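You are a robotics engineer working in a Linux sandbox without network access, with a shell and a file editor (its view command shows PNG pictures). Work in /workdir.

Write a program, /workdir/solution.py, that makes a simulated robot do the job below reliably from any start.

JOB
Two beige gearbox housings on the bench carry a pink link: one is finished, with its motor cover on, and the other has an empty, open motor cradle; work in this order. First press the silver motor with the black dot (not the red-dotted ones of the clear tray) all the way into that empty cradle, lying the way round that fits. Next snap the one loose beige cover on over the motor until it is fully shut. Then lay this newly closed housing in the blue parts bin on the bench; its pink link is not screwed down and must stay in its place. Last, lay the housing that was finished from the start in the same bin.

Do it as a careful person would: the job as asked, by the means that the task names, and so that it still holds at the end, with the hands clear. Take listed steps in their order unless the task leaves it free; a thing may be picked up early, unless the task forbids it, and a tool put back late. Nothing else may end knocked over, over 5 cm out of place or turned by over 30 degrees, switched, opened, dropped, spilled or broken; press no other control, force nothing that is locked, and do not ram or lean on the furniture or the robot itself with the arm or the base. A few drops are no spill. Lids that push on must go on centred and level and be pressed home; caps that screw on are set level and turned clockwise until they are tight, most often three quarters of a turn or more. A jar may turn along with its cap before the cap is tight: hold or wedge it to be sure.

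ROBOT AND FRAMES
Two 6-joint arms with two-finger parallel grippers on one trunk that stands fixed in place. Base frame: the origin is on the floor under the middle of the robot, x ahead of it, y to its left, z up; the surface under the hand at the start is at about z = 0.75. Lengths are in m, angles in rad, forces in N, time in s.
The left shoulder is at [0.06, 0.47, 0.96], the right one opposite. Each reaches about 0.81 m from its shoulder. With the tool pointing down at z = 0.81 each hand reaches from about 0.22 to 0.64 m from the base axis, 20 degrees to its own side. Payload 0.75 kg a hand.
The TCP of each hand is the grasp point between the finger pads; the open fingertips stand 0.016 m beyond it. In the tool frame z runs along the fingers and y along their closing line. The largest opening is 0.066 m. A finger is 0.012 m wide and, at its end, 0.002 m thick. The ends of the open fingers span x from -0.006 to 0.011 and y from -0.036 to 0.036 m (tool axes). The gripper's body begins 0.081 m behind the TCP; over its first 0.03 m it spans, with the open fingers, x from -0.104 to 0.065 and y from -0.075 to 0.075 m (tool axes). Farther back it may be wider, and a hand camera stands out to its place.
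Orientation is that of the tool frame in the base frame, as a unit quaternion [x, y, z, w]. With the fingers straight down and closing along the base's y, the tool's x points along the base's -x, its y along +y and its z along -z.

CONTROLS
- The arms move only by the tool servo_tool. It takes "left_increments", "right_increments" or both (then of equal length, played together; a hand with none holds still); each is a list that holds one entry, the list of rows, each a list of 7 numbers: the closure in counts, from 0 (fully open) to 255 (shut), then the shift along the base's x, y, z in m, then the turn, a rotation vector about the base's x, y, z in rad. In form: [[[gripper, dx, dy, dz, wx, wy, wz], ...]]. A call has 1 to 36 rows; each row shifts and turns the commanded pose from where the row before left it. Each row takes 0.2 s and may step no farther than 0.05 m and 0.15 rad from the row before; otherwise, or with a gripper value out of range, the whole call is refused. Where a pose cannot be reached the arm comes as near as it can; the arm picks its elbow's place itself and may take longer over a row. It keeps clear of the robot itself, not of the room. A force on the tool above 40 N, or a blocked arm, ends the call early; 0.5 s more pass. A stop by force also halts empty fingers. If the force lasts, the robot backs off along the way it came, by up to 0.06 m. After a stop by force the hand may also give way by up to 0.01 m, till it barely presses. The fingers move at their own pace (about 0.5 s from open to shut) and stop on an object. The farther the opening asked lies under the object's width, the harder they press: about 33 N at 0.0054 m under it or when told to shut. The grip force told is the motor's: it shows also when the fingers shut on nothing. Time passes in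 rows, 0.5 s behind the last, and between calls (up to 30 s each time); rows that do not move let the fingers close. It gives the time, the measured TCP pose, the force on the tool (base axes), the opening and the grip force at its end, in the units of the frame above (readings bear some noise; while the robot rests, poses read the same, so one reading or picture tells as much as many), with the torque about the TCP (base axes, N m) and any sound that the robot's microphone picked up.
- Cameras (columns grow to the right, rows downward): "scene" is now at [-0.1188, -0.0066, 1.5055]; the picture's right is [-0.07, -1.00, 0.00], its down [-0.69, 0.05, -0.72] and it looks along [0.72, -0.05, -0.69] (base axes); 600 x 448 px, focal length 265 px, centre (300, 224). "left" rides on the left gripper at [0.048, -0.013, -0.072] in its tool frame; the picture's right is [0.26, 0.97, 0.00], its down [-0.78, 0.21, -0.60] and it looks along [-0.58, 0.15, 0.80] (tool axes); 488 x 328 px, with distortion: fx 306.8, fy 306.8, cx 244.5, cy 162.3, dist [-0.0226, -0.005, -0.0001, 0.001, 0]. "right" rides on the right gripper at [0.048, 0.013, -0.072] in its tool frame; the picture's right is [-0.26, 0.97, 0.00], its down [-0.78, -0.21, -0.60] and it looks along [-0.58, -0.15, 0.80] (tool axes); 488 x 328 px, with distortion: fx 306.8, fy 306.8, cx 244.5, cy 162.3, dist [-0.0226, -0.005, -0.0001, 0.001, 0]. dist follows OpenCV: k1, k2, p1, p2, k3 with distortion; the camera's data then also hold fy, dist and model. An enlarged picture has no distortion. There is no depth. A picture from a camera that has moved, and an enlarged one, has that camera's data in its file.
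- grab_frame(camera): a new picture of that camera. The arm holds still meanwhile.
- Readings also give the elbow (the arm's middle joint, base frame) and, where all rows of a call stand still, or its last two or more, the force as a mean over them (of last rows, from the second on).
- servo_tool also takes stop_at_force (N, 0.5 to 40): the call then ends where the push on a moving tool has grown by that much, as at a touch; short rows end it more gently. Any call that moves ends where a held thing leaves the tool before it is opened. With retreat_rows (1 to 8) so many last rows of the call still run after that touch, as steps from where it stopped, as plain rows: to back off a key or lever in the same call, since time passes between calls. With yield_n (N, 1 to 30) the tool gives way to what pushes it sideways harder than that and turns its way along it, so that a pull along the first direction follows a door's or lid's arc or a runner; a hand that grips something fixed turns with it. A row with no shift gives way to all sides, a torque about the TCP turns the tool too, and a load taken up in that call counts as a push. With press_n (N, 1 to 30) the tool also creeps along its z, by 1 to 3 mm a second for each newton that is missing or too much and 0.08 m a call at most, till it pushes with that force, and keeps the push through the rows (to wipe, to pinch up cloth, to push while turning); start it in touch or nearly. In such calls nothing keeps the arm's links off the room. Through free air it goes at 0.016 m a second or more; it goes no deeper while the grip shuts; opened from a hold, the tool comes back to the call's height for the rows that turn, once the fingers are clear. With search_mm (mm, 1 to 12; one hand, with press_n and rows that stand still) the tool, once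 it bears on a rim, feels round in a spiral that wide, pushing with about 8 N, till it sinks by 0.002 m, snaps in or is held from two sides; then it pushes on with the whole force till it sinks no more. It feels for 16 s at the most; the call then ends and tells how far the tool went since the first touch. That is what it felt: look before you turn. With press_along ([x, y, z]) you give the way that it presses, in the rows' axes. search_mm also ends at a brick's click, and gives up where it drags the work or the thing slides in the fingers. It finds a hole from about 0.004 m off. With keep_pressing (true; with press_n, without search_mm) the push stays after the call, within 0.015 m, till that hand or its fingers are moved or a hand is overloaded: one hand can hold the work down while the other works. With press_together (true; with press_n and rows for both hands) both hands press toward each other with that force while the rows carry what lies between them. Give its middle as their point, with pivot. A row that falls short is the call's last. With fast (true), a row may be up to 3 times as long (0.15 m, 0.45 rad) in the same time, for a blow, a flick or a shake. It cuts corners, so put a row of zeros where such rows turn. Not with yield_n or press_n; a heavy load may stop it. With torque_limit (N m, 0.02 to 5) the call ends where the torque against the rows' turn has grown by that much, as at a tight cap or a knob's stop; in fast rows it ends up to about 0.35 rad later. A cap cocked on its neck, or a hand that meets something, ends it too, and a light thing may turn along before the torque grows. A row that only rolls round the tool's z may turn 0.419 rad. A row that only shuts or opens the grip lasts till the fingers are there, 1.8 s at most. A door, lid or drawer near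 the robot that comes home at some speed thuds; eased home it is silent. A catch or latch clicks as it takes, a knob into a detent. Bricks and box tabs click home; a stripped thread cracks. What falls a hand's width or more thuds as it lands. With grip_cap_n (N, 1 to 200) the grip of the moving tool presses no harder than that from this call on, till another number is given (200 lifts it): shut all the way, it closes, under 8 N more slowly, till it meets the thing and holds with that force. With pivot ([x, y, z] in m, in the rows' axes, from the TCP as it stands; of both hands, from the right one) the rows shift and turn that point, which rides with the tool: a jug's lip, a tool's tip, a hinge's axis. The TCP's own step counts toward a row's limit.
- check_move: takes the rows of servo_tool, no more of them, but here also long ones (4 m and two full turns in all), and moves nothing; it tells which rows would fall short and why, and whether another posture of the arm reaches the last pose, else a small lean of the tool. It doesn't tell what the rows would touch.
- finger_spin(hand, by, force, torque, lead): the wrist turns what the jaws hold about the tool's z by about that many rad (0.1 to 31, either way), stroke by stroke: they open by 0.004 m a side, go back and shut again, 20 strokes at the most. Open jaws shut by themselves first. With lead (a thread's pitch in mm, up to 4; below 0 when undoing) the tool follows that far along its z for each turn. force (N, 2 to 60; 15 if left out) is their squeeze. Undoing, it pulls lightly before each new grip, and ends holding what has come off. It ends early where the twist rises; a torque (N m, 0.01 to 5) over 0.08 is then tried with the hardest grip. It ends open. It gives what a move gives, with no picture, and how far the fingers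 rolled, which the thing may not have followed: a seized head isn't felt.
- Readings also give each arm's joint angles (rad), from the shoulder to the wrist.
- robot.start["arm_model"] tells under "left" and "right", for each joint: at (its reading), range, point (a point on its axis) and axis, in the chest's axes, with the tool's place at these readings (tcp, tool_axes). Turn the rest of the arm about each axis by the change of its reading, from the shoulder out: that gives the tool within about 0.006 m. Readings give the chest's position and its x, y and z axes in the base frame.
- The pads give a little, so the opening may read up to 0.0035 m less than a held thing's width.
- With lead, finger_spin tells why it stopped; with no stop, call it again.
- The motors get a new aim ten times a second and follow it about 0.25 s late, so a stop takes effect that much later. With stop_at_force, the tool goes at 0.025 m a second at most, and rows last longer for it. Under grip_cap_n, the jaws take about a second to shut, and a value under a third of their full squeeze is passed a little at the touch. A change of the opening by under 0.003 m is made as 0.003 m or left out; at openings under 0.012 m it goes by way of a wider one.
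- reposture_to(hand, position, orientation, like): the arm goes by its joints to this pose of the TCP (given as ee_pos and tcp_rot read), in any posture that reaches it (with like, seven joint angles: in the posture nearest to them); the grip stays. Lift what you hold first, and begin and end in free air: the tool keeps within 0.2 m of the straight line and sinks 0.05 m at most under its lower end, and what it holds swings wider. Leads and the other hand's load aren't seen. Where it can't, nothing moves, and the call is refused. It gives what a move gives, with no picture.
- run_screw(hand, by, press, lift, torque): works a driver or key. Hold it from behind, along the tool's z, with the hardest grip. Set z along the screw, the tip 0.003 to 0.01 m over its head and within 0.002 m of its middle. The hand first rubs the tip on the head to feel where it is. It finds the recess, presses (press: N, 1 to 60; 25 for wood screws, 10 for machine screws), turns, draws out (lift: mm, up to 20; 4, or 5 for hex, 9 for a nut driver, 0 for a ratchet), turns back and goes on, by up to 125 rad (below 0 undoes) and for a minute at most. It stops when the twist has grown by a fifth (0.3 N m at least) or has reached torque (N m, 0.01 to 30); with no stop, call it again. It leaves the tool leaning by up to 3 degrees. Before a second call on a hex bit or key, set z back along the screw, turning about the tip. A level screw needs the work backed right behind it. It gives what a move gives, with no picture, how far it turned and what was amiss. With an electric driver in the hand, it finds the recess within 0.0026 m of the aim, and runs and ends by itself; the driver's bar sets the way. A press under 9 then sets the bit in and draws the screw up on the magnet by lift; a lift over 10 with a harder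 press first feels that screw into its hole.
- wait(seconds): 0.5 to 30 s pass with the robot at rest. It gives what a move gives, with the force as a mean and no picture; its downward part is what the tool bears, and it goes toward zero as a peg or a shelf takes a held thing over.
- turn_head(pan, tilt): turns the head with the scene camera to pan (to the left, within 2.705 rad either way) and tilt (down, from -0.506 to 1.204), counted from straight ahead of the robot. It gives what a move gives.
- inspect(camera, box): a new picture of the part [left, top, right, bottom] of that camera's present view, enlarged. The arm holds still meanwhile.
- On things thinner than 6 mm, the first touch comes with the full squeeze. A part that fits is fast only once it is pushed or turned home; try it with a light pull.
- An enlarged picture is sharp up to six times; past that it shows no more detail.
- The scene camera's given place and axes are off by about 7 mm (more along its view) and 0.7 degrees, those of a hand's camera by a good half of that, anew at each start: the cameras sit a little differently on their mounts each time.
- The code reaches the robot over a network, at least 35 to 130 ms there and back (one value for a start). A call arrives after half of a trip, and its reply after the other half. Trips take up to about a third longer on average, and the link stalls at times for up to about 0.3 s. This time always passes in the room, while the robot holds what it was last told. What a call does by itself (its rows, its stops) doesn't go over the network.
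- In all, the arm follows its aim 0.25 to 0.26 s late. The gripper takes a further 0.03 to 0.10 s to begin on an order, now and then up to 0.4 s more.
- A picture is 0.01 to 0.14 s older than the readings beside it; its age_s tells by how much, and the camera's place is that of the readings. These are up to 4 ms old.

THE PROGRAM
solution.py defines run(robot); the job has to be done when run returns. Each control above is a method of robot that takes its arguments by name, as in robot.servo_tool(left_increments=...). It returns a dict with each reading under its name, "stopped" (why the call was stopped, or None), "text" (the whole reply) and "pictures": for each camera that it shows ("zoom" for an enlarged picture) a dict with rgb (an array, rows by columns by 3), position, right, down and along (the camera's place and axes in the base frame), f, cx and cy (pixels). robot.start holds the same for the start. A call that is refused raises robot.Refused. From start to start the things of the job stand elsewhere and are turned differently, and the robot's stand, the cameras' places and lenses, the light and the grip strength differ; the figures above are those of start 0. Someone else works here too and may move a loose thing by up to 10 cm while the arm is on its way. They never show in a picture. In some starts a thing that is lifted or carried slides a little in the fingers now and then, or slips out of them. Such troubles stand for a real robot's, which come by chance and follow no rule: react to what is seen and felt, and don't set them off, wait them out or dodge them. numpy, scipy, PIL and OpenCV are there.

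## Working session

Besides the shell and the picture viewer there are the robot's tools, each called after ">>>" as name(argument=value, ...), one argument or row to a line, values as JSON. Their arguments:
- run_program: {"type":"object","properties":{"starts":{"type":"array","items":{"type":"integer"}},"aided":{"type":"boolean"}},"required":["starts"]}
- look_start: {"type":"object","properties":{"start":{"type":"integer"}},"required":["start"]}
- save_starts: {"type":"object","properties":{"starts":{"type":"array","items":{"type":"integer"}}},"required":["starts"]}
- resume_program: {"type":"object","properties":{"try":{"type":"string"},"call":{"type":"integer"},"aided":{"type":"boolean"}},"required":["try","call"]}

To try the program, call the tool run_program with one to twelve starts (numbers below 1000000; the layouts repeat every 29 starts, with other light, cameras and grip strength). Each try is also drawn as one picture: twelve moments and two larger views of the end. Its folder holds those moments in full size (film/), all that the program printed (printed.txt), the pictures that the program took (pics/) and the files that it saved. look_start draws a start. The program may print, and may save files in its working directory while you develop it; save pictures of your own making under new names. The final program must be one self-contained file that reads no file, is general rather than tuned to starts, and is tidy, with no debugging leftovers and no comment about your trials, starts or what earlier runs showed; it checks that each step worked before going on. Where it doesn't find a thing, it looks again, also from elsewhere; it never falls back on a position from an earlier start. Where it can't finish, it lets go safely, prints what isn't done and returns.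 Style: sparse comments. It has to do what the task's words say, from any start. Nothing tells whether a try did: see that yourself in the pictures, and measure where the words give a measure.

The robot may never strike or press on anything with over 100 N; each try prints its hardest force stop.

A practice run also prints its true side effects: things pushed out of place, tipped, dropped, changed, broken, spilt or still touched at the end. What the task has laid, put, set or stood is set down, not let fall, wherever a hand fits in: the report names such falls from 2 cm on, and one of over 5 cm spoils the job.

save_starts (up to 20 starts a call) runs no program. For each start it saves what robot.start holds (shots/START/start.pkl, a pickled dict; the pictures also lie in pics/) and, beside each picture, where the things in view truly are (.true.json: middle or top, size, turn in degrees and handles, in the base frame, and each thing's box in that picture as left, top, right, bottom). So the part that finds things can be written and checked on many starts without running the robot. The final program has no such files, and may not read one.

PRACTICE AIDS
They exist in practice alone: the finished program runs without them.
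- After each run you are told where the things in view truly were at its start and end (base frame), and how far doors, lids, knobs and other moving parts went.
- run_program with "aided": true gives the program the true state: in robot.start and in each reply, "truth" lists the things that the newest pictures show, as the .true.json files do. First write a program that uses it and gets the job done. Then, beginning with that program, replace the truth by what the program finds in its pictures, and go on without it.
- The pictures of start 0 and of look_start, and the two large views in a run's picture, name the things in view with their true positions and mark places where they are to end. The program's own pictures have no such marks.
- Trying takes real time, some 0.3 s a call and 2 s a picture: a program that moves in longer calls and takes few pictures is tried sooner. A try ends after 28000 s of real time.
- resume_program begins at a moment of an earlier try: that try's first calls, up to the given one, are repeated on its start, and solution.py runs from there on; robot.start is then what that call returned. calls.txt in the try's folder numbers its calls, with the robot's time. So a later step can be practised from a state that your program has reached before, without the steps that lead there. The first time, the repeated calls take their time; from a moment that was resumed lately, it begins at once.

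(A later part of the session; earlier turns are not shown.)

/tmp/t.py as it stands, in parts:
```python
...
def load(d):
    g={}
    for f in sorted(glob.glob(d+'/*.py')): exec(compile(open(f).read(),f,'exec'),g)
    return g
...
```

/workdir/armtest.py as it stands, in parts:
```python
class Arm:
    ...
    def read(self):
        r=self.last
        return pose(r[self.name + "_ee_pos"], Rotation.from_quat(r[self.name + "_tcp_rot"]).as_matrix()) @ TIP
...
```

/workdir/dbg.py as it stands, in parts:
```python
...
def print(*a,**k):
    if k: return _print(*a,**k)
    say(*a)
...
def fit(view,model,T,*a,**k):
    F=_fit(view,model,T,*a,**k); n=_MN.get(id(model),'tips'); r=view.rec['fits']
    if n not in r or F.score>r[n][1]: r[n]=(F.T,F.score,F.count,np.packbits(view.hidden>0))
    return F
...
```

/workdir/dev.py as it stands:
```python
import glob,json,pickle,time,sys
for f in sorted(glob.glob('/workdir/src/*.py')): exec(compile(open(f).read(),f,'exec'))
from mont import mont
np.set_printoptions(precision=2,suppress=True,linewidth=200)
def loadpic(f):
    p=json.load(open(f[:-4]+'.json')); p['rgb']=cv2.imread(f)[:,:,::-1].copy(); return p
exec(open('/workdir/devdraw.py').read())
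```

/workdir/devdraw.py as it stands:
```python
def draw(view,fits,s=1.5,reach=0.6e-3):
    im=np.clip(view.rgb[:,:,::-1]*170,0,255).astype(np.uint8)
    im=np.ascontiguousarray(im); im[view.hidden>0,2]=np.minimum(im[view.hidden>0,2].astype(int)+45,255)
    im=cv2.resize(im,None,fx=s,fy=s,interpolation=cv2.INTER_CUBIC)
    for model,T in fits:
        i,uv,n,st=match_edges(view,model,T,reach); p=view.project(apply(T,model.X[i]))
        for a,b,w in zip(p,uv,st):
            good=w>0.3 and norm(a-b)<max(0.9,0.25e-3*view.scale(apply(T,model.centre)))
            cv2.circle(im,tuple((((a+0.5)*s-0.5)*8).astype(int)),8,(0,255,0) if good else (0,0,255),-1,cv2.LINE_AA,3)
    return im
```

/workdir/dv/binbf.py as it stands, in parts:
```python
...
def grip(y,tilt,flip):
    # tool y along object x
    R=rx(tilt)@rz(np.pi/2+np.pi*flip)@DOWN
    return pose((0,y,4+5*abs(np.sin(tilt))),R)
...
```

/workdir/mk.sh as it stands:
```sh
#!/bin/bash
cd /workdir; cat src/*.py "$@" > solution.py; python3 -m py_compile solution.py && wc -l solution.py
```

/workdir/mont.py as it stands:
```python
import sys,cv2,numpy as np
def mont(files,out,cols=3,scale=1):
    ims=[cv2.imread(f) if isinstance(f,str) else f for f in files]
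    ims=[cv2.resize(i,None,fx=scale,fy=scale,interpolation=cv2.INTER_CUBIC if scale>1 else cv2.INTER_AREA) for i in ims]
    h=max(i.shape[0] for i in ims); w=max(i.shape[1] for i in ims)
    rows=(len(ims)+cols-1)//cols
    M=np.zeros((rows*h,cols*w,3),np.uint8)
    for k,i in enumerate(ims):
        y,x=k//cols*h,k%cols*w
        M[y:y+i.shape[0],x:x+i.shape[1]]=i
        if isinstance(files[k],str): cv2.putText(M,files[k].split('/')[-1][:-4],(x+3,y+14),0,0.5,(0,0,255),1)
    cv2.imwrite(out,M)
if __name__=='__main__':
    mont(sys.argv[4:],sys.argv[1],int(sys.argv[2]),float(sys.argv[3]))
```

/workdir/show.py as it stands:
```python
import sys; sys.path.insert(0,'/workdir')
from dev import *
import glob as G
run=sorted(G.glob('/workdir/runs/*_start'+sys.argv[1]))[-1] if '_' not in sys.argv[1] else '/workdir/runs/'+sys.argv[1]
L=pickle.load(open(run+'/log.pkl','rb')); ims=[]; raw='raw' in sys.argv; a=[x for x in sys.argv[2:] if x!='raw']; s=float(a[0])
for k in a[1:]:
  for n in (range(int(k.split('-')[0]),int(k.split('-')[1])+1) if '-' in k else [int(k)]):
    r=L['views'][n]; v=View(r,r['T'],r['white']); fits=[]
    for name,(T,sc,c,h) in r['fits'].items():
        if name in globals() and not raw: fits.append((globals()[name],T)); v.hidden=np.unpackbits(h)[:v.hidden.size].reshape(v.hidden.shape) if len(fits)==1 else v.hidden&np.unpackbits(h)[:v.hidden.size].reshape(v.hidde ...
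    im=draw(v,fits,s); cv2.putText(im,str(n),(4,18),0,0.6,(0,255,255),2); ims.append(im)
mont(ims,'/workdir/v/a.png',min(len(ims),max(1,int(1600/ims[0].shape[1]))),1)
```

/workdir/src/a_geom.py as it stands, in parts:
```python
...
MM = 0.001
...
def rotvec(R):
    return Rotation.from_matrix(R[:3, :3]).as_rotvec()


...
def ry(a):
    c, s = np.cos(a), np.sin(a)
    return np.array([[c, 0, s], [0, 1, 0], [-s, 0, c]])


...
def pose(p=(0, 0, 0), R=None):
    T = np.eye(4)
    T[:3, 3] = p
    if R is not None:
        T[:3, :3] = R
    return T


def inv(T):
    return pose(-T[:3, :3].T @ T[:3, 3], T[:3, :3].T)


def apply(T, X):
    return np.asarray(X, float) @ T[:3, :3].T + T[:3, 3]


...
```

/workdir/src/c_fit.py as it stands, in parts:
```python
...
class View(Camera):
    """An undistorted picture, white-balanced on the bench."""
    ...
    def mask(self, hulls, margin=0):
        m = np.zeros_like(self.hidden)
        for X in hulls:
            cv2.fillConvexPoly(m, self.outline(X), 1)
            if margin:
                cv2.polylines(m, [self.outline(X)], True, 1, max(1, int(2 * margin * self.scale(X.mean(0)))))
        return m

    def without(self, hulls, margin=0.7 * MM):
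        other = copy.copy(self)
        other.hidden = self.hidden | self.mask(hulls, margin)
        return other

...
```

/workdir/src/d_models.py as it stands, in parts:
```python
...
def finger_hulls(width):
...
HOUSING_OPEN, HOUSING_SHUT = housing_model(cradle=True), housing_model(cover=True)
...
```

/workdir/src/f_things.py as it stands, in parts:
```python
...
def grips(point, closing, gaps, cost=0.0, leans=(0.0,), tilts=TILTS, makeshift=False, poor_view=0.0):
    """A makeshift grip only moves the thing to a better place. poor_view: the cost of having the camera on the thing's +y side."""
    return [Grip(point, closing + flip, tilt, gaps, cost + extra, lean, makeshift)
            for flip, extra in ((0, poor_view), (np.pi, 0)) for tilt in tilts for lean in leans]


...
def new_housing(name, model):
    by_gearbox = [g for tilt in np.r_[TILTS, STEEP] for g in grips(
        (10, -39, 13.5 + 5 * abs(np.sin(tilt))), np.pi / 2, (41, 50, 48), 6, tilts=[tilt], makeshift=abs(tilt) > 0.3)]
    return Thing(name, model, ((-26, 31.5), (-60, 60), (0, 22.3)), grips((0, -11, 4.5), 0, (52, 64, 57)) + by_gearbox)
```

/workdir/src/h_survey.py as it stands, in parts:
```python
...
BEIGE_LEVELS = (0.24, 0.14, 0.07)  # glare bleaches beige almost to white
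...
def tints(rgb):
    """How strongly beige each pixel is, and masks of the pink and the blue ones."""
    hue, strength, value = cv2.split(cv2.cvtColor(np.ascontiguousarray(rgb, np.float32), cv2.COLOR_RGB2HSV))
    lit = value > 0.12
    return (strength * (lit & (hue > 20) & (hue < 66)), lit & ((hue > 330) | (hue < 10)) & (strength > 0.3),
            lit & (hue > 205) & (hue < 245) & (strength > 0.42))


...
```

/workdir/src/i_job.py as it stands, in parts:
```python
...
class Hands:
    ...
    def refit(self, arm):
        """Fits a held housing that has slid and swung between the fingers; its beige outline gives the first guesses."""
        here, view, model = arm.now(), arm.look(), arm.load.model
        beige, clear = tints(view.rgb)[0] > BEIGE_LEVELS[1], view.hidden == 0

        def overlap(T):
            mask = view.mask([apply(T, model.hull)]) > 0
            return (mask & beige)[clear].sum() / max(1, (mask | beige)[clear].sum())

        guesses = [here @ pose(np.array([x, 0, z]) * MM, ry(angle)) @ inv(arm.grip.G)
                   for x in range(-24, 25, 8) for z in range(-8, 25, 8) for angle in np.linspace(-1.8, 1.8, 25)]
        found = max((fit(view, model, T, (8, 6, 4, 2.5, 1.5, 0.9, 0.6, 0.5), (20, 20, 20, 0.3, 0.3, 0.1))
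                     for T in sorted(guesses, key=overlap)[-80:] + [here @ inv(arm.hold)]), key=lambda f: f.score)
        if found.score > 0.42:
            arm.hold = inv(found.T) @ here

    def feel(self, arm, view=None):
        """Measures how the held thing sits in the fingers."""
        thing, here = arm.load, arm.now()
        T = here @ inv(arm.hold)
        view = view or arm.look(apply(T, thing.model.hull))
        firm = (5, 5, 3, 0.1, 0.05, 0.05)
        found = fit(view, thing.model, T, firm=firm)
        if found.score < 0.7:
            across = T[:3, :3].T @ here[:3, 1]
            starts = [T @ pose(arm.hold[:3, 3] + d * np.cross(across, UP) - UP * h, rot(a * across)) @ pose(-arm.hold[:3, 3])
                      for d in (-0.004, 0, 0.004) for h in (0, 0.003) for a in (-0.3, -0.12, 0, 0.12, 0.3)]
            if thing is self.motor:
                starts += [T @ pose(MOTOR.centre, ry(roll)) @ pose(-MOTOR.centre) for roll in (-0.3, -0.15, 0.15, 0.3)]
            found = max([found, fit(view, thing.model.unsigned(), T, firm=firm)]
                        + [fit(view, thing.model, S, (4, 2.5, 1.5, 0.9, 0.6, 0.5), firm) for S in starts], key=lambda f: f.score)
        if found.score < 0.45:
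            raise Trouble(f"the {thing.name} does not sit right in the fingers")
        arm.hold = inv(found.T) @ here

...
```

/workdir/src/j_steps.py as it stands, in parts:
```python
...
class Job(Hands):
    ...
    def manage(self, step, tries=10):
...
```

>>> run_program(
  starts=[709,771,802,833,864,895],
)

```text
start 709: the program ran to its end; ended at 465 s after 291 calls; force stops 0; side effects: none; picture: runs/055_start709/film.png
truly, at the start (base frame, m): black-dotted motor middle [0.373, -0.12, 0.757], turned -75.0 degrees; motor cradle of the housing with a loose link top [0.259, -0.24, 0.752], turned 128.0 degrees; housing with a loose link middle [0.278, -0.206, 0.761], turned 128.0 degrees; pin bin top [0.57, -0.06, 0.754], turned 90.0 degrees; closed motor housing middle [0.309, 0.141, 0.761], turned 150.0 degrees; motor cover middle [0.291, 0.104, 0.767], turned 150.0 degrees; motor cover middle [0.42, 0.05, 0.756], turned 90.0 degrees; reject dish middle [0.54, -0.215, 0.762], turned 90.0 degrees; marker pen middle [0.61, -0.22, 0.759], turned 102.0 degrees; bare housing middle [0.561, 0.196, 0.761], turned 81.0 degrees; parts scale middle [0.595, -0.42, 0.759], turned 90.0 degrees; pin bin middle [0.57, -0.06, 0.787], turned 90.0 degrees; parts scale tare button middle [0.681, -0.365, 0.769], slid to -0.0 (shut 0.0, open 0.002); toy motor middle [0.727, -0.244, 0.772], turned 91.0 degrees; toy motor middle [0.726, -0.219, 0.772], turned 92.0 degrees; toy motor middle [0.725, -0.194, 0.772], turned 91.0 degrees
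truly, at the end (base frame, m): black-dotted motor middle [0.546, -0.099, 0.763], turned 180.0 degrees; motor cradle of the housing with a loose link top [0.546, -0.099, 0.756], turned 180.0 degrees; housing with a loose link middle [0.531, -0.063, 0.765], turned 180.0 degrees; pin bin top [0.568, -0.061, 0.754], turned 90.0 degrees; closed motor housing middle [0.609, -0.061, 0.765], turned 0.0 degrees; bare housing middle [0.559, 0.447, 0.761], turned 94.0 degrees; bare housing middle [0.564, 0.515, 0.761], turned 87.0 degrees; parts scale middle [0.595, -0.42, 0.759], turned 90.0 degrees; reject dish middle [0.54, -0.215, 0.762], turned 90.0 degrees; screw tray middle [0.615, 0.325, 0.758], turned 93.0 degrees; rubber stamp middle [0.65, -0.57, 0.789], turned -180.0 degrees; ink pad middle [0.575, -0.675, 0.758], turned 90.0 degrees; screwdriver power supply middle [0.58, 0.74, 0.78], turned 90.0 degrees; bare housing middle [0.561, 0.196, 0.761], turned 81.0 degrees; marker pen middle [0.61, -0.22, 0.759], turned 102.0 degrees
truly, parts that move: parts scale tare button slides from 0 (shut) to 2 (open) mm: -0 at the start, -0 to -0 on the way, -0 at the end; supply switch slides from 0 (shut) to 9 (open) mm: 9 at the start, 9 to 9 on the way, 9 at the end

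start 771: the program ran to its end; ended at 449 s after 267 calls; force stops 0; side effects: none; picture: runs/055_start771/film.png
truly, at the start (base frame, m): black-dotted motor middle [0.361, 0.115, 0.757], turned -140.0 degrees; motor cradle of the housing with a loose link top [0.362, -0.206, 0.752], turned -121.0 degrees; housing with a loose link middle [0.323, -0.201, 0.761], turned -121.0 degrees; pin bin top [0.57, -0.01, 0.754], turned 90.0 degrees; closed motor housing middle [0.36, 0.301, 0.761], turned 151.0 degrees; crank link middle [0.33, -0.221, 0.767], turned -121.0 degrees; motor cover middle [0.343, 0.264, 0.767], turned 151.0 degrees; washer-head screw middle [0.35, 0.29, 0.766], turned 151.0 degrees; toy motor middle [0.357, 0.262, 0.759], turned 151.0 degrees; crank link middle [0.34, 0.294, 0.767], turned 151.0 degrees; motor cover middle [0.42, 0.1, 0.756], turned 90.0 degrees; reject dish middle [0.54, -0.165, 0.762], turned 90.0 degrees; pin bin middle [0.57, -0.01, 0.787], turned 90.0 degrees; bare housing middle [0.561, 0.246, 0.761], turned 81.0 degrees; marker pen middle [0.61, -0.17, 0.759], turned 102.0 degrees; screw tray middle [0.615, 0.375, 0.758], turned 93.0 degrees
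truly, at the end (base frame, m): black-dotted motor middle [0.546, -0.046, 0.763], turned 180.0 degrees; motor cradle of the housing with a loose link top [0.546, -0.046, 0.756], turned 180.0 degrees; housing with a loose link middle [0.531, -0.01, 0.765], turned 180.0 degrees; pin bin top [0.567, -0.007, 0.754], turned 90.0 degrees; closed motor housing middle [0.6, -0.005, 0.765], turned 180.0 degrees; bare housing middle [0.559, 0.498, 0.761], turned 94.0 degrees; bare housing middle [0.564, 0.565, 0.761], turned 87.0 degrees; parts scale middle [0.595, -0.37, 0.759], turned 90.0 degrees; screw tray middle [0.615, 0.375, 0.758], turned 93.0 degrees; ink pad middle [0.575, -0.625, 0.758], turned 90.0 degrees; bare housing middle [0.561, 0.246, 0.761], turned 81.0 degrees; rubber stamp middle [0.65, -0.52, 0.789], turned -180.0 degrees; reject dish middle [0.54, -0.165, 0.762], turned 90.0 degrees

start 802: the program ran to its end; ended at 465 s after 274 calls; force stops 0; side effects: none; picture: runs/055_start802/film.png
truly, at the start (base frame, m): black-dotted motor middle [0.384, -0.065, 0.757], turned -10.0 degrees; motor cradle of the housing with a loose link top [0.254, -0.139, 0.752], turned 100.0 degrees; housing with a loose link middle [0.287, -0.118, 0.761], turned 100.0 degrees; pin bin top [0.517, -0.006, 0.754], turned 86.0 degrees; closed motor housing middle [0.257, 0.264, 0.761], turned 160.0 degrees; motor cover middle [0.245, 0.224, 0.767], turned 160.0 degrees; reject dish middle [0.49, -0.215, 0.762], turned 90.0 degrees; motor cover middle [0.37, 0.05, 0.756], turned 90.0 degrees; bare housing middle [0.511, 0.196, 0.761], turned 81.0 degrees; marker pen middle [0.56, -0.22, 0.759], turned 102.0 degrees; pin bin middle [0.517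, -0.006, 0.787], turned 86.0 degrees; screw tray middle [0.565, 0.325, 0.758], turned 93.0 degrees; steel pin middle [0.55, 0.355, 0.755], turned -100.0 degrees; steel pin middle [0.575, 0.365, 0.755], turned 130.0 degrees; toy motor middle [0.675, -0.168, 0.772], turned 92.0 degrees; toy motor middle [0.675, -0.194, 0.772], turned 91.0 degrees
truly, at the end (base frame, m): black-dotted motor middle [0.492, -0.045, 0.763], turned 176.0 degrees; motor cradle of the housing with a loose link top [0.492, -0.045, 0.756], turned 176.0 degrees; housing with a loose link middle [0.479, -0.008, 0.765], turned 176.0 degrees; pin bin top [0.517, -0.007, 0.754], turned 86.0 degrees; closed motor housing middle [0.55, -0.007, 0.765], turned 176.0 degrees; bare housing middle [0.509, 0.448, 0.761], turned 94.0 degrees; bare housing middle [0.514, 0.515, 0.761], turned 87.0 degrees; parts scale middle [0.545, -0.42, 0.759], turned 90.0 degrees; screw tray middle [0.565, 0.325, 0.758], turned 93.0 degrees; rubber stamp middle [0.6, -0.57, 0.789], turned -180.0 degrees; reject dish middle [0.49, -0.215, 0.762], turned 90.0 degrees; ink pad middle [0.526, -0.675, 0.758], turned 90.0 degrees; parts scale tare button middle [0.631, -0.365, 0.769], slid to -0.0 (shut 0.0, open 0.002); screwdriver power supply middle [0.53, 0.74, 0.78], turned 90.0 degrees; bare housing middle [0.511, 0.196, 0.761], turned 81.0 degrees; marker pen middle [0.56, -0.22, 0.759], turned 102.0 degrees
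truly, parts that move: parts scale tare button slides from 0 (shut) to 2 (open) mm: -0 at the start, -0 to -0 on the way, -0 at the end

start 833: the program ran to its end; ended at 696 s after 424 calls; force stops 0; side effects: none; picture: runs/055_start833/film.png
truly, at the start (base frame, m): black-dotted motor middle [0.28, -0.028, 0.757], turned 80.0 degrees; motor cradle of the housing with a loose link top [0.285, -0.176, 0.752], turned 171.0 degrees; housing with a loose link middle [0.275, -0.138, 0.761], turned 171.0 degrees; pin bin top [0.52, -0.06, 0.754], turned 90.0 degrees; closed motor housing middle [0.308, 0.105, 0.761], turned 179.0 degrees; motor cover middle [0.31, 0.064, 0.767], turned 179.0 degrees; washer-head screw middle [0.305, 0.09, 0.766], turned 179.0 degrees; crank link middle [0.294, 0.089, 0.767], turned 179.0 degrees; toy motor middle [0.323, 0.069, 0.759], turned 179.0 degrees; motor cover middle [0.37, 0.05, 0.756], turned 90.0 degrees; reject dish middle [0.49, -0.215, 0.762], turned 90.0 degrees; pin bin middle [0.52, -0.06, 0.787], turned 90.0 degrees; marker pen middle [0.56, -0.22, 0.759], turned 102.0 degrees; bare housing middle [0.511, 0.196, 0.761], turned 81.0 degrees
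truly, at the end (base frame, m): black-dotted motor middle [0.5, -0.102, 0.763], turned -180.0 degrees; motor cradle of the housing with a loose link top [0.5, -0.102, 0.756], turned 179.0 degrees; housing with a loose link middle [0.485, -0.065, 0.765], turned 179.0 degrees; pin bin top [0.522, -0.062, 0.754], turned 90.0 degrees; closed motor housing middle [0.561, -0.059, 0.765], turned -1.0 degrees; bare housing middle [0.509, 0.447, 0.761], turned 94.0 degrees; bare housing middle [0.514, 0.515, 0.761], turned 87.0 degrees; parts scale middle [0.545, -0.42, 0.759], turned 90.0 degrees; screw tray middle [0.565, 0.325, 0.758], turned 93.0 degrees; rubber stamp middle [0.6, -0.57, 0.789], turned -180.0 degrees; ink pad middle [0.525, -0.675, 0.758], turned 90.0 degrees; reject dish middle [0.49, -0.215, 0.762], turned 90.0 degrees; bare housing middle [0.511, 0.196, 0.761], turned 81.0 degrees; screwdriver power supply middle [0.53, 0.74, 0.78], turned 90.0 degrees; marker pen middle [0.56, -0.22, 0.759], turned 102.0 degrees; grease tin middle [0.68, 0.52, 0.76], turned 90.0 degrees
truly, parts that move: parts scale tare button slides from 0 (shut) to 2 (open) mm: -0 at the start, -0 to -0 on the way, -0 at the end

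start 864: the program ran to its end; ended at 569 s after 333 calls; force stops 0; side effects: none; picture: runs/055_start864/film.png
truly, at the start (base frame, m): black-dotted motor middle [0.308, -0.014, 0.757], turned 116.0 degrees; motor cradle of the housing with a loose link top [0.228, -0.159, 0.752], turned 75.0 degrees; housing with a loose link middle [0.267, -0.153, 0.761], turned 75.0 degrees; pin bin top [0.52, -0.01, 0.754], turned 90.0 degrees; closed motor housing middle [0.236, 0.203, 0.761], turned 11.0 degrees; motor cover middle [0.37, 0.1, 0.756], turned 90.0 degrees; motor cover middle [0.226, 0.243, 0.767], turned 11.0 degrees; pin bin middle [0.52, -0.01, 0.787], turned 90.0 degrees; bare housing middle [0.511, 0.246, 0.761], turned 81.0 degrees; reject dish middle [0.49, -0.165, 0.762], turned 90.0 degrees; marker pen middle [0.56, -0.17, 0.759], turned 102.0 degrees; screw tray middle [0.565, 0.375, 0.758], turned 93.0 degrees
truly, at the end (base frame, m): black-dotted motor middle [0.498, -0.046, 0.763], turned 180.0 degrees; motor cradle of the housing with a loose link top [0.498, -0.046, 0.756], turned 180.0 degrees; housing with a loose link middle [0.482, -0.01, 0.765], turned 180.0 degrees; pin bin top [0.52, -0.008, 0.754], turned 90.0 degrees; closed motor housing middle [0.559, -0.008, 0.765], turned -179.0 degrees; bare housing middle [0.509, 0.498, 0.761], turned 94.0 degrees; bare housing middle [0.514, 0.565, 0.761], turned 87.0 degrees; parts scale middle [0.545, -0.37, 0.759], turned 90.0 degrees; screw tray middle [0.565, 0.375, 0.758], turned 93.0 degrees; ink pad middle [0.525, -0.625, 0.758], turned 90.0 degrees; rubber stamp middle [0.6, -0.52, 0.789], turned -180.0 degrees; bare housing middle [0.511, 0.246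, 0.761], turned 81.0 degrees; reject dish middle [0.49, -0.165, 0.762], turned 90.0 degrees; parts scale tare button middle [0.631, -0.315, 0.769], slid to -0.0 (shut 0.0, open 0.002); screwdriver power supply middle [0.53, 0.79, 0.78], turned 90.0 degrees; marker pen middle [0.56, -0.17, 0.759], turned 102.0 degrees
truly, parts that move: parts scale tare button slides from 0 (shut) to 2 (open) mm: -0 at the start, -0 to -0 on the way, -0 at the end

start 895: the program ran to its end; ended at 1272 s after 687 calls; force stops 3, the hardest at 40 N; side effects: cover was pushed out of place; cover came off; picture: runs/055_start895/film.png
truly, at the start (base frame, m): black-dotted motor middle [0.456, -0.067, 0.757], turned -118.0 degrees; motor cradle of the housing with a loose link top [0.299, -0.116, 0.752], turned 58.0 degrees; housing with a loose link middle [0.337, -0.122, 0.761], turned 58.0 degrees; pin bin top [0.62, -0.11, 0.754], turned 90.0 degrees; closed motor housing middle [0.398, 0.065, 0.761], turned -11.0 degrees; crank link middle [0.331, -0.102, 0.767], turned 58.0 degrees; motor cover middle [0.403, 0.107, 0.767], turned -11.0 degrees; toy motor middle [0.39, 0.104, 0.759], turned -11.0 degrees; crank link middle [0.414, 0.079, 0.767], turned -11.0 degrees; motor cover middle [0.47, 0.0, 0.756], turned 90.0 degrees; pin bin middle [0.62, -0.11, 0.787], turned 90.0 degrees; reject dish middle [0.59, -0.265, 0.762], turned 90.0 degrees; bare housing middle [0.611, 0.146, 0.761], turned 81.0 degrees
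truly, at the end (base frame, m): black-dotted motor middle [0.566, -0.153, 0.763], turned 177.0 degrees; motor cradle of the housing with a loose link top [0.566, -0.153, 0.756], turned 178.0 degrees; housing with a loose link middle [0.552, -0.116, 0.765], turned 178.0 degrees; pin bin top [0.618, -0.11, 0.754], turned 90.0 degrees; closed motor housing middle [0.412, 0.104, 0.76], turned 92.0 degrees; bare housing middle [0.614, 0.465, 0.761], turned 87.0 degrees; bare housing middle [0.609, 0.397, 0.761], turned 94.0 degrees; parts scale middle [0.645, -0.47, 0.759], turned 90.0 degrees; reject dish middle [0.59, -0.265, 0.762], turned 90.0 degrees; crank link middle [0.428, 0.118, 0.753], turned 90.0 degrees; screwdriver power supply middle [0.63, 0.69, 0.78], turned 90.0 degrees; motor cover middle [0.553, -0.158, 0.771], turned 178.0 degrees; crank link middle [0.538, -0.132, 0.771], turned -180.0 degrees; marker pen middle [0.66, -0.27, 0.759], turned 102.0 degrees; toy motor middle [0.448, 0.089, 0.76], turned 92.0 degrees; screw tray middle [0.665, 0.275, 0.758], turned 93.0 degrees
truly, parts that move: supply switch slides from 0 (shut) to 9 (open) mm: 9 at the start, 9 to 9 on the way, 9 at the end; parts scale tare button slides from 0 (shut) to 2 (open) mm: -0 at the start, -0 to -0 on the way, -0 at the end
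```

```bash
cd /workdir; python3 sm.py 709 771 802 833 864 895
```

```text
== 709 465 s: 96:T-hou Lr 122:T-mot g(-0. 0.1 5.6 y0.4) tips(12.7 24.8 765.0) rel(0.0226 766.5) ex-m(-0.2 0.3 0.8 p0.2 0.98/214) <snap> ex-m(-0. 0.4 -0.7 p0.6 0.98/252) 208:T-cov Ll 238:T-cov ex-c(-0.3 -1. -1.2 p-0.1 0.99/86) <snap> ex-c(-0.1 0.1 -1.1 p-0.4 1.00/85) 310:T-blu slide 331:T-hou Lr 375:T-fin Ll 414:T-fin Lr 449:T-blu slide
== 771 449 s: 93:T-mot rel(0.0229 757.1) Ll 126:T-mot g(1.1 0.7 5.9 y-1.1) tips(13.6 24.1 764.2) rel(0.0229 765.1) ex-m(0.2 0.2 0.5 p-0. 0.97/210) <snap> ex-m(0.1 0.2 -0.6 p-0.1 0.95/253) 203:T-cov Ll 240:T-cov ex-c(-0.4 -0.4 -0.3 p0.7 0.95/74) <snap> ex-c(-0.1 -0.1 -0.3 p0.1 0.94/80) 307:T-blu slide 336:T-hou Lr 385:T-fin Ll 431:T-blu slide
== 802 465 s: 
  90 sight TROUBLE the motor is not where it was v22 MOTOR 0.14/233 122:T-mot g(-1. 0.5 7. y0.6) tips(13.5 25.5 764.1) rel(0.0228 764.1) ex-m(-0. 0.1 0.6 p0.1 0.90/294) <snap> ex-m(0. -0.2 -1.1 p-0.5 0.90/298) 186:T-cov Ll 227:T-cov ex-c(-0.5 -0.2 -0.5 p0.5 1.00/89) <snap> ex-c(-0.1 0. -0.6 p0.4 1.00/87) 297:T-hou Lr 328:T-blu slide 374:T-hou Lr 415:T-fin Ll 449:T-blu slide
== 833 695 s: 116:T-mot 
  129 seat_motor TROUBLE the motor sits too deep in the fingers v27 MOTOR 0.79/221 HOUSING_OPEN 0.85/221 rel(0.0226 756.4) Lr 
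  157 sight TROUBLE the motor is not where it was v34 MOTOR 0.07/299 227:T-mot 
  235 seat_motor TROUBLE the motor sits too deep in the fingers v71 MOTOR 0.79/207 HOUSING_OPEN 0.78/216 rel(0.0226 755.5) Lr 325:T-mot g(-1.4 0.3 6.7 y0.1) tips(15.0 26.0 766.1) rel(0.0226 766.2) ex-m(-0.2 0. 0.9 p-0. 0.97/227) <snap> ex-m(-0.1 0.4 -0.5 p0.7 0.96/254) 401:T-cov Ll 439:T-cov ex-c(-0.9 -0.7 -1.1 p-0.7 1.00/82) <snap> ex-c(-0.2 -0. -1.1 p-1. 1.00/82) 497:T-blu slide 516:T-hou Lr 565:T-fin 
  568 stow_finished TROUBLE the right arm stopped: stopped in row 6 (right hand): the held thing left the tool; the  609:T-fin Ll 649:T-fin Lr 682:T-blu slide
== 864 569 s: 101:T-hou Lr 
  117 sight TROUBLE the motor is not where it was v25 MOTOR 0.10/215 140:T-mot g(0.7 0.1 5.8 y-0.9) tips(14.6 23.8 764.9) rel(0.0229 765.2) ex-m(-0.1 0.3 0.7 p0.5 0.93/280) <snap> ex-m(0.1 0.2 -0.6 p0.1 0.91/280) 218:T-cov Ll 272:T-cov ex-c(-0. -0.6 -0.7 p0.8 0.94/84) <snap> ex-c(0. 0.1 -0.7 p0.6 0.98/83) 349:T-fin Ll 391:T-blu slide 419:T-hou Lr 497:T-fin Ll 554:T-blu slide
== 895 1272 s: 99:T-mot g(0.2 0.1 7.4 y0.6) out g(-1.4 -0.1 6.6 y0.5) tips(13.6 25.8 765.3) rel(0.0227 765.4) ex-m(-0.1 0. 0.4 p0. 0.97/302) <snap> ex-m(0. 0.1 -0.8 p0.2 0.96/321) 185:T-cov Lr 207:T-cov ex-c(-0.4 -0.2 -0.8 p0. 0.97/72) <snap> ex-c(-0. 0. -0.8 p0.3 0.99/70) 262:T-blu slide 295:T-hou Lr 367:T-fin 
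  373 feel TROUBLE the finished housing does not sit right in the fingers v66 HOUSING_SHUT 0.23/184 tips 0.18/174 <pop> 
  394 lay TROUBLE the right hand does not get to its place v67 HOUSING_SHUT 0.40/80 
  526 sight TROUBLE the finished housing is not where it was v98 HOUSING_SHUT 0.13/301 
  630 sight TROUBLE the finished housing is not where it was v129 HOUSING_SHUT 0.19/310 
  732 sight TROUBLE the finished housing is not where it was v160 HOUSING_SHUT 0.43/172 
  833 sight TROUBLE the finished housing is not where it was v190 HOUSING_SHUT 0.19/310 
  935 sight TROUBLE the finished housing is not where it was v220 HOUSING_SHUT 0.19/314 
  1033 sight TROUBLE the finished housing is not where it was v250 HOUSING_SHUT 0.20/311 
  1131 sight TROUBLE the finished housing is not where it was v280 HOUSING_SHUT 0.20/313 
  1232 sight TROUBLE the finished housing is not where it was v309 HOUSING_SHUT 0.18/321 1253:T-blu slide 
  1272.2 Not done: lay the finished housing in the bin; put the bin back and draw the hands away
```

```bash
cd /workdir; awk '$1>350 && $1<400' runs/055_start895/log.txt | cut -c1-200; python3 show.py 895 0.9 63-67; python3 - <<'EOF'
import pickle,numpy as np,glob
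L=pickle.load(open('runs/055_start895/log.pkl','rb'))
C=L['calls']
for i,(c,k,r,a) in enumerate(C):
    if 364<r['time']<398:
        rows=k.get('right_increments') or k.get('left_increments')
        print(i,c,len(rows[0]) if rows else '', 'R' if 'right_increments' in k else 'L',r['time'],r['right_ee_pos'],r['right_width'],r['right_force'],r.get('heard'),(r['stopped'] or '')[:40])
EOF
```

```text
 357.2 sight right finished (384.4 62.0 749.9 | -11.1 t0.5) v64 HOUSING_SHUT 0.89/211 
 367.6 take finished width 0.051 hold (-1.0 -11.5 4.6 | -87.3 t13.9) cpu 19.0
 373.5 glance (505.2 -108.2 750.0 | 90.5 t0.3) v65 BIN 0.68/337 
 373.5 feel TROUBLE the finished housing does not sit right in the fingers v66 HOUSING_SHUT 0.23/184 tips 0.18/174
 373.5 stow_finished TROUBLE the finished housing does not sit right in the fingers v66 HOUSING_SHUT 0.23/184 tips 0.18/174
 373.5 the finished housing does not sit right in the fingers
 375.6 refit -0.00 (-1.0 -11.5 4.6 | -87.3 t13.9) v67 HOUSING_SHUT 0.40/80 
 383.7 !! stopped in row 8 (right hand): the force on the tool passed its limit at 40 N (the readings are from after the stop); the commanded pose is now the measured one ['heard: pop']
 386.9 !! stopped in row 10 (right hand): the force on the tool passed its limit at 40 N (the readings are from after the stop); the commanded pose is now the measured one []
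 389.7 !! stopped in row 8 (right hand): the force on the tool passed its limit at 40 N (the readings are from after the stop); the commanded pose is now the measured one []
 394.4 lay TROUBLE the right hand does not get to its place v67 HOUSING_SHUT 0.40/80
 394.4 recover TROUBLE the right hand does not get to its place v67 HOUSING_SHUT 0.40/80
 394.4 the right hand does not get to its place
 396.0 refit -1.83 (0.7 1.9 -5.3 | -98.3 t89.1) v68 HOUSING_SHUT 0.77/26 
179 servo_tool 2 R 364.9 [0.3968, 0.0394, 0.7689] 0.0659 [1.5, 2.8, 0.9] None 
180 servo_tool 2 R 365.8 [0.3966, 0.0395, 0.7697] 0.0659 [-14.5, -18.5, 1.5] None 
181 servo_tool 4 R 367.6 [0.3967, 0.0397, 0.7697] 0.051 [-3.9, -4.0, 2.1] None 
182 servo_tool 10 R 370.2 [0.4137, 0.0223, 0.8596] 0.051 [9.6, 11.5, -0.7] None 
183 servo_tool 11 R 373.5 [0.5545, -0.1306, 0.8736] 0.0498 [-23.3, -12.9, -5.0] None 
184 servo_tool 5 R 375.6 [0.5529, -0.1305, 0.8811] 0.0498 [25.3, 13.3, 1.4] None 
185 servo_tool 14 R 380.5 [0.3955, 0.04, 0.8687] 0.0498 [-16.0, -21.7, -2.9] None 
186 servo_tool 3 R 381.6 [0.3952, 0.0399, 0.8678] 0.0498 [-15.9, -21.9, -2.4] None 
187 servo_tool 9 R 383.7 [0.4042, 0.065, 0.8568] 0.05 [-1.1, -1.5, 1.0] pop stopped in row 8 (right hand): the force
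188 reposture_to  L 384.5 [0.4041, 0.0661, 0.8574] 0.05 [-18.1, -24.2, 0.0] None 
189 servo_tool 10 R 386.9 [0.402, 0.0674, 0.8468] 0.0498 [5.3, 8.1, 2.3] None stopped in row 10 (right hand): the forc
190 reposture_to  L 387.7 [0.4028, 0.0694, 0.8475] 0.0498 [-17.4, -24.2, -0.3] None 
191 servo_tool 8 R 389.7 [0.4012, 0.0589, 0.8236] 0.0489 [4.7, 7.9, -1.9] None stopped in row 8 (right hand): the force
192 reposture_to  L 390.5 [0.4027, 0.0611, 0.8247] 0.0489 [-17.2, -25.4, 0.7] None 
193 servo_tool 7 R 392.4 [0.3999, 0.061, 0.8223] 0.0489 [-0.1, 2.3, 23.5] None 
194 servo_tool 3 R 393.6 [0.3996, 0.0616, 0.8223] 0.0489 [-10.6, -14.4, 3.0] None 
195 reposture_to  L 394.4 [0.4002, 0.0621, 0.8234] 0.0489 [-12.5, -19.8, 2.5] None 
196 servo_tool 5 R 396.0 [0.4001, 0.0632, 0.832] 0.0487 [2.8, 4.8, 1.9] None 
```

View /workdir/v/a.png

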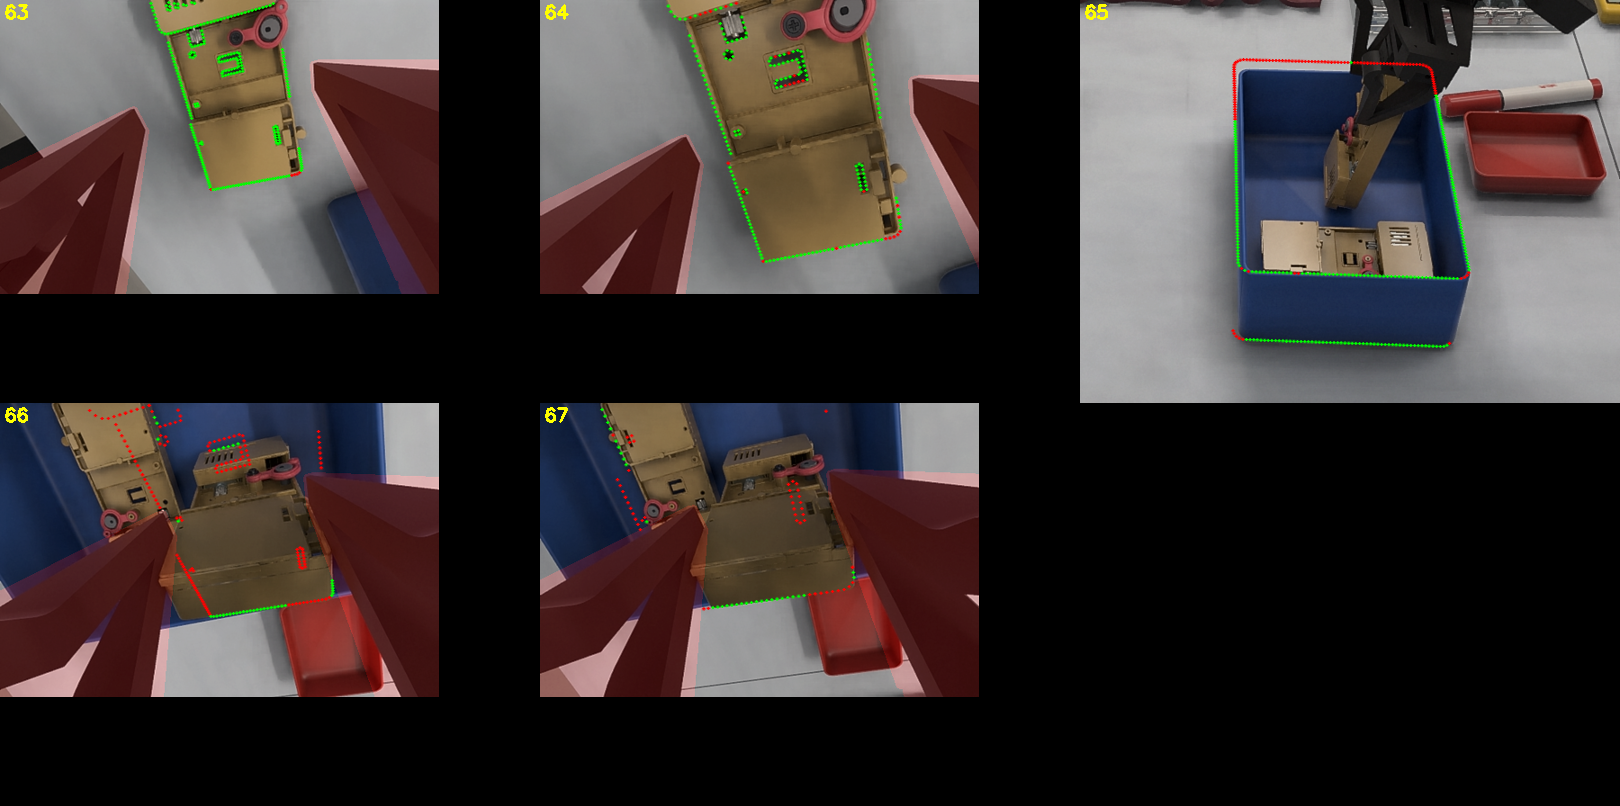

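```bash
cd /workdir; cat > sw2.py <<'EOF'
from dev import *
def setup(run,n,name='right'):
    L=pickle.load(open(run+'/log.pkl','rb')); r=L['views'][n]; return L,r
def handpose(L,r):
    # hand pose from the normal mount (good to a degree)
    return None
m709=np.array([[-0.25854580958097995, -0.7750791126640825, -0.5765469915453333, 0.05155767905130962], [0.9659893641202774, -0.2101103378730669, -0.15072555962865003, 0.012626392479166637], [-0.004314250180518724, -0.5959077235870701, 0.8030413265920104, -0.09052492905843312], [0.0, 0.0, 0.0, 1.0]])
H=new_housing('h',HOUSING_SHUT)
def gripfor(t): return min(H.grips[:9],key=lambda g:abs(np.degrees(np.arcsin(g.G[2,0]))-t))
ims=[]
for run,n,w,t in (('runs/053_start709',0,.0485,0),('runs/053_start709',3,.0481,0),('runs/055_start895',66,.0498,-14),('runs/055_start895',67,.0498,14),('runs/055_start895',68,.0498,14)):
    L,r=setup(run,n); v=View(r,r['T'],r['white']); here=r['T']@inv(m709)
    view=v.without([apply(here,X) for X in finger_hulls(w)]); G=gripfor(t).G; model=HOUSING_SHUT
    beige,clear=tints(view.rgb)[0]>BEIGE_LEVELS[1],view.hidden==0
    def overlap(T):
        m=view.mask([apply(T,model.hull)])>0
        return (m&beige)[clear].sum()/max(1,(m|beige)[clear].sum())
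    t0=time.time()
    g=[here@pose(np.array([x,0,z])*MM,ry(a))@inv(G) for x in range(-24,25,8) for z in range(-8,33,8) for a in np.linspace(-1.95,1.95,27)]
    g=sorted(g,key=overlap)[::-1]
    F=[fit(view,model,T,(8,6,4,2.5,1.5,0.9,0.6,0.5),(20,20,20,0.3,0.3,0.1)) for T in g[:500]]
    k=sorted(range(len(F)),key=lambda k:-F[k].score*min(1,F[k].count/200))[:14]
    print(run,n,'%.1fs'%(time.time()-t0),[(i,round(float(F[i].score),2),F[i].count) for i in k])
    f=F[k[0]]; h=inv(f.T)@here
    print('   ',h[:3,3]*1e3,np.degrees(rotvec(inv(G)@h)),overlap(f.T), 'first good',min(i for i in range(len(F)) if F[i].score>0.85*f.score and F[i].count>150))
    ims.append(draw(view,[(HOUSING_SHUT,f.T)],1.0))
mont(ims,'/workdir/v/a.png',3,1)
EOF
python3 sw2.py
```

```text
runs/053_start709 0 5.7s [(11, 0.56, 393), (0, 0.56, 393), (3, 0.55, 393), (6, 0.55, 393), (12, 0.55, 393), (56, 0.55, 393), (7, 0.55, 393), (1, 0.55, 393), (293, 0.54, 393), (84, 0.5, 393), (43, 0.29, 407), (2, 0.29, 380), (53, 0.29, 367), (32, 0.29, 402)]
    [  1.62 -32.73  27.13] [ 4.2  91.16  3.12] 0.845975819001636 first good 0
runs/053_start709 3 5.7s [(2, 0.52, 394), (61, 0.52, 394), (6, 0.51, 394), (4, 0.51, 394), (1, 0.51, 394), (32, 0.51, 394), (3, 0.51, 394), (0, 0.51, 394), (8, 0.5, 395), (38, 0.43, 395), (13, 0.39, 392), (115, 0.32, 368), (7, 0.3, 358), (55, 0.29, 402)]
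    [  2.22 -33.57  28.36] [ 3.81 91.91  4.25] 0.8598107569721115 first good 0
runs/055_start895 66 6.8s [(144, 0.37, 395), (77, 0.36, 395), (126, 0.36, 395), (404, 0.31, 413), (84, 0.3, 401), (273, 0.29, 403), (86, 0.28, 404), (1, 0.28, 198), (482, 0.31, 173), (151, 0.27, 389), (193, 0.31, 173), (258, 0.31, 173), (311, 0.31, 174), (199, 0.27, 381)]
    [ -2.48 -33.49  17.09] [ -1.35 105.13  -2.57] 0.5971732365145228 first good 77
runs/055_start895 67 7.5s [(236, 0.38, 394), (168, 0.37, 394), (169, 0.37, 394), (96, 0.37, 394), (59, 0.3, 199), (71, 0.29, 403), (65, 0.29, 390), (95, 0.28, 403), (208, 0.28, 390), (28, 0.28, 202), (391, 0.27, 382), (316, 0.26, 386), (239, 0.26, 382), (9, 0.31, 168)]
    [ -2.56 -33.62  17.08] [-0.86 77.08 -3.02] 0.6179461259439852 first good 96
runs/055_start895 68 6.5s [(105, 0.27, 289), (498, 0.31, 171), (318, 0.29, 180), (481, 0.29, 175), (459, 0.24, 204), (478, 0.23, 209), (457, 0.25, 176), (309, 0.43, 78), (42, 0.16, 272), (297, 0.16, 200), (391, 0.16, 223), (482, 0.14, 416), (472, 0.14, 291), (169, 0.16, 173)]
    [ 6.76  1.85 25.44] [ -4.85 102.84  -6.55] 0.8814951019243572 first good 105
```

View /workdir/v/a.png

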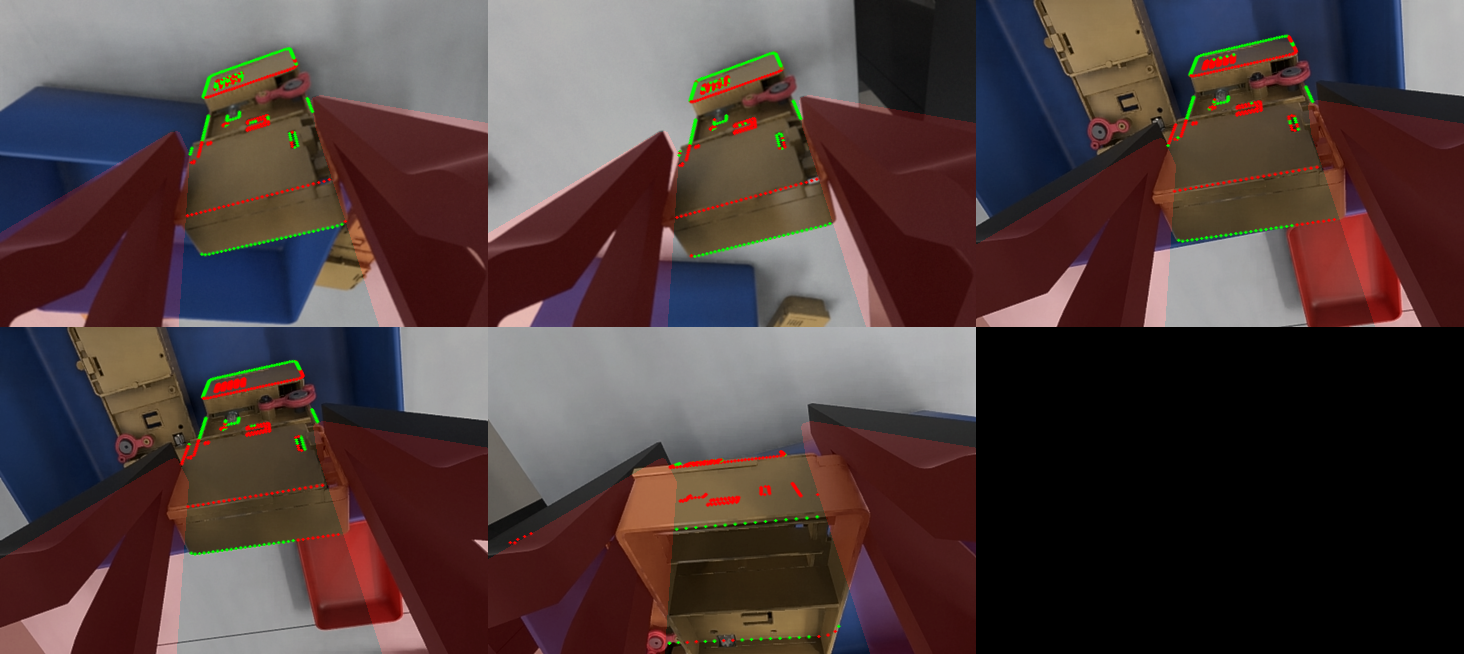

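```bash
cd /workdir; python3 - <<'EOF'
p='src/i_job.py'; s=open(p).read()
a=s.index("        guesses = [here @ pose(np.array([x, 0, z])"); b=s.index("    def feel(self")
s=s[:a]+'''        guesses = [here @ pose(np.array([x, 0, z]) * MM, ry(angle)) @ inv(arm.grip.G)
                   for x in range(-24, 25, 8) for z in range(-8, 33, 8) for angle in np.linspace(-1.95, 1.95, 27)]
        found = max((fit(view, model, T, (8, 6, 4, 2.5, 1.5, 0.9, 0.6, 0.5), (20, 20, 20, 0.3, 0.3, 0.1))
                     for T in sorted(guesses, key=overlap)[-500:] + [here @ inv(arm.hold)]),
                    key=lambda f: f.score * min(f.count, 200) * overlap(f.T))
        arm.hold = inv(found.T) @ here

'''+s[b:]
open(p,'w').write(s)
EOF
cat > replay.py <<'EOF'
# replays a logged dev run offline up to a robot time, and writes a harness that goes on from there
import sys,base64
from dev import *
run_,tstop=sys.argv[1],float(sys.argv[2])
L=pickle.load(open(run_+'/log.pkl','rb'))
class Stop(Exception): pass
class R:
    Refused=KeyError
    def __init__(s):
        s.i=s.v=0; s.start=pickle.load(open('shots/%s/start.pkl'%run_.split('start')[-1],'rb'))
    def pic(s):
        r=L['views'][s.v]; s.v+=1; T=r['T']
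        return dict(rgb=r['rgb'],f=r['f'],cx=r['cx'],cy=r['cy'],position=T[:3,3],right=T[:3,0],down=T[:3,1],along=T[:3,2])
    def grab_frame(s,camera): return {'pictures':{camera:s.pic()}}
    def inspect(s,camera,box): return {'pictures':{'zoom':s.pic()}}
    def __getattr__(s,n):
        def f(**k):
            c,kk,r,_=L['calls'][s.i]; s.i+=1
            assert c==n,(c,n,s.i)
            if r['time']>tstop: raise Stop
            return r
        return f
robot=R(); job=Job(robot)
rec=Job.recover
def recover(self):
    if self.rig.reading['time']>=tstop-0.01: raise Stop
    rec(self)
Job.recover=recover
try:
    for st in (job.prepare,job.seat_motor,job.snap_cover,job.stow_fresh,job.stow_finished): job.manage(st)
except Stop: pass
print(job.rig.reading['time'],robot.i,robot.v)
import io
class P(pickle.Pickler):
    def persistent_id(s,o):
        if o is robot: return 'robot'
        if isinstance(o,type) and o.__module__=='__main__': return 'g:'+o.__name__
        if isinstance(o,Model):
            for k,v in globals().items():
                if v is o and k.isupper(): return 'g:'+k
job.rig.reading={k:v for k,v in job.rig.reading.items() if k!='pictures'}
b=io.BytesIO(); P(b,2).dump(job)
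import zlib
open('exp32.py','w').write('''
import base64,zlib,io
_S=%r
def _run(robot):
    class U(_pk.Unpickler):
        def persistent_load(s,p): return robot if p=='robot' else globals()[p[2:]]
    job=U(io.BytesIO(zlib.decompress(base64.b64decode(_S)))).load(); job.rig.reading=robot.start; _rig[0]=job.rig
    job.recover()
    for st in ([job.stow_fresh] if job.fresh in job.loose else [])+[job.stow_finished,job.return_bin]: job.manage(st,3)
'''%base64.b64encode(zlib.compress(b.getvalue())))
EOF
grep -n "373.5" runs/055_start895/calls.txt
```

```text
249:249 373.5 s servo_tool
```

>>> save_starts(
  starts=[895],
)

```text
shots/895: start.pkl, pics/000_scene.true.json, pics/000_right.true.json, pics/000_left.true.json
```

```bash
cd /workdir; time python3 replay.py runs/055_start895 373.5 && ./mk.sh dbg.py exp32.py; ls -la exp32.py; sed -n 247,253p runs/055_start895/calls.txt
```

```text
247 367.6 s servo_tool
248 370.2 s servo_tool
249 373.5 s servo_tool
250 373.6 s inspect
251 373.7 s inspect
252 375.6 s servo_tool
253 375.6 s inspectTraceback (most recent call last):
  File "/workdir/replay.py", line 30, in <module>
    for st in (job.prepare,job.seat_motor,job.snap_cover,job.stow_fresh,job.stow_finished): job.manage(st)
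                                                                                            ~~~~~~~~~~^^^^
  File "/workdir/src/j_steps.py", line 438, in manage
    step()
    ~~~~^^
  File "/workdir/src/j_steps.py", line 268, in seat_motor
    self.mount(self.motor, self.tuck_motor)
    ~~~~~~~~~~^^^^^^^^^^^^^^^^^^^^^^^^^^^^^
  File "/workdir/src/j_steps.py", line 253, in mount
    enter(arm)
    ~~~~~^^^^^
  File "/workdir/src/j_steps.py", line 167, in tuck_motor
    if tucked(off) or not self.draw_out(arm):
                          ~~~~~~~~~~~~~^^^^^
  File "/workdir/src/j_steps.py", line 134, in draw_out
    arm.settle(raised(H, 8 * MM), np.array([5, 5, 2]) * MM)
    ~~~~~~~~~~^^^^^^^^^^^^^^^^^^^^^^^^^^^^^^^^^^^^^^^^^^^^^
  File "/workdir/src/e_arm.py", line 190, in settle
    self.regain()
    ~~~~~~~~~~~^^
  File "/workdir/src/e_arm.py", line 64, in regain
    reply = self.rig.call("reposture_to", hand=self.name, position=(T @ inv(TIP))[:3, 3].tolist(),
                          orientation=Rotation.from_matrix(T[:3, :3]).as_quat().tolist(),
                          like=list(map(float, self.sense("joint angles"))))
  File "/workdir/src/e_arm.py", line 301, in call
    self.reading = getattr(self.robot, control)(**arguments)
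                   ~~~~~~~~~~~~~~~~~~~~~~~~~~~~^^^^^^^^^^^^^
  File "/workdir/replay.py", line 19, in f
    assert c==n,(c,n,s.i)
           ^^^^
AssertionError: ('servo_tool', 'reposture_to', 46)

real	0m9.734s
user	0m16.198s
sys	0m0.447s
ls: cannot access 'exp32.py': No such file or directory
```

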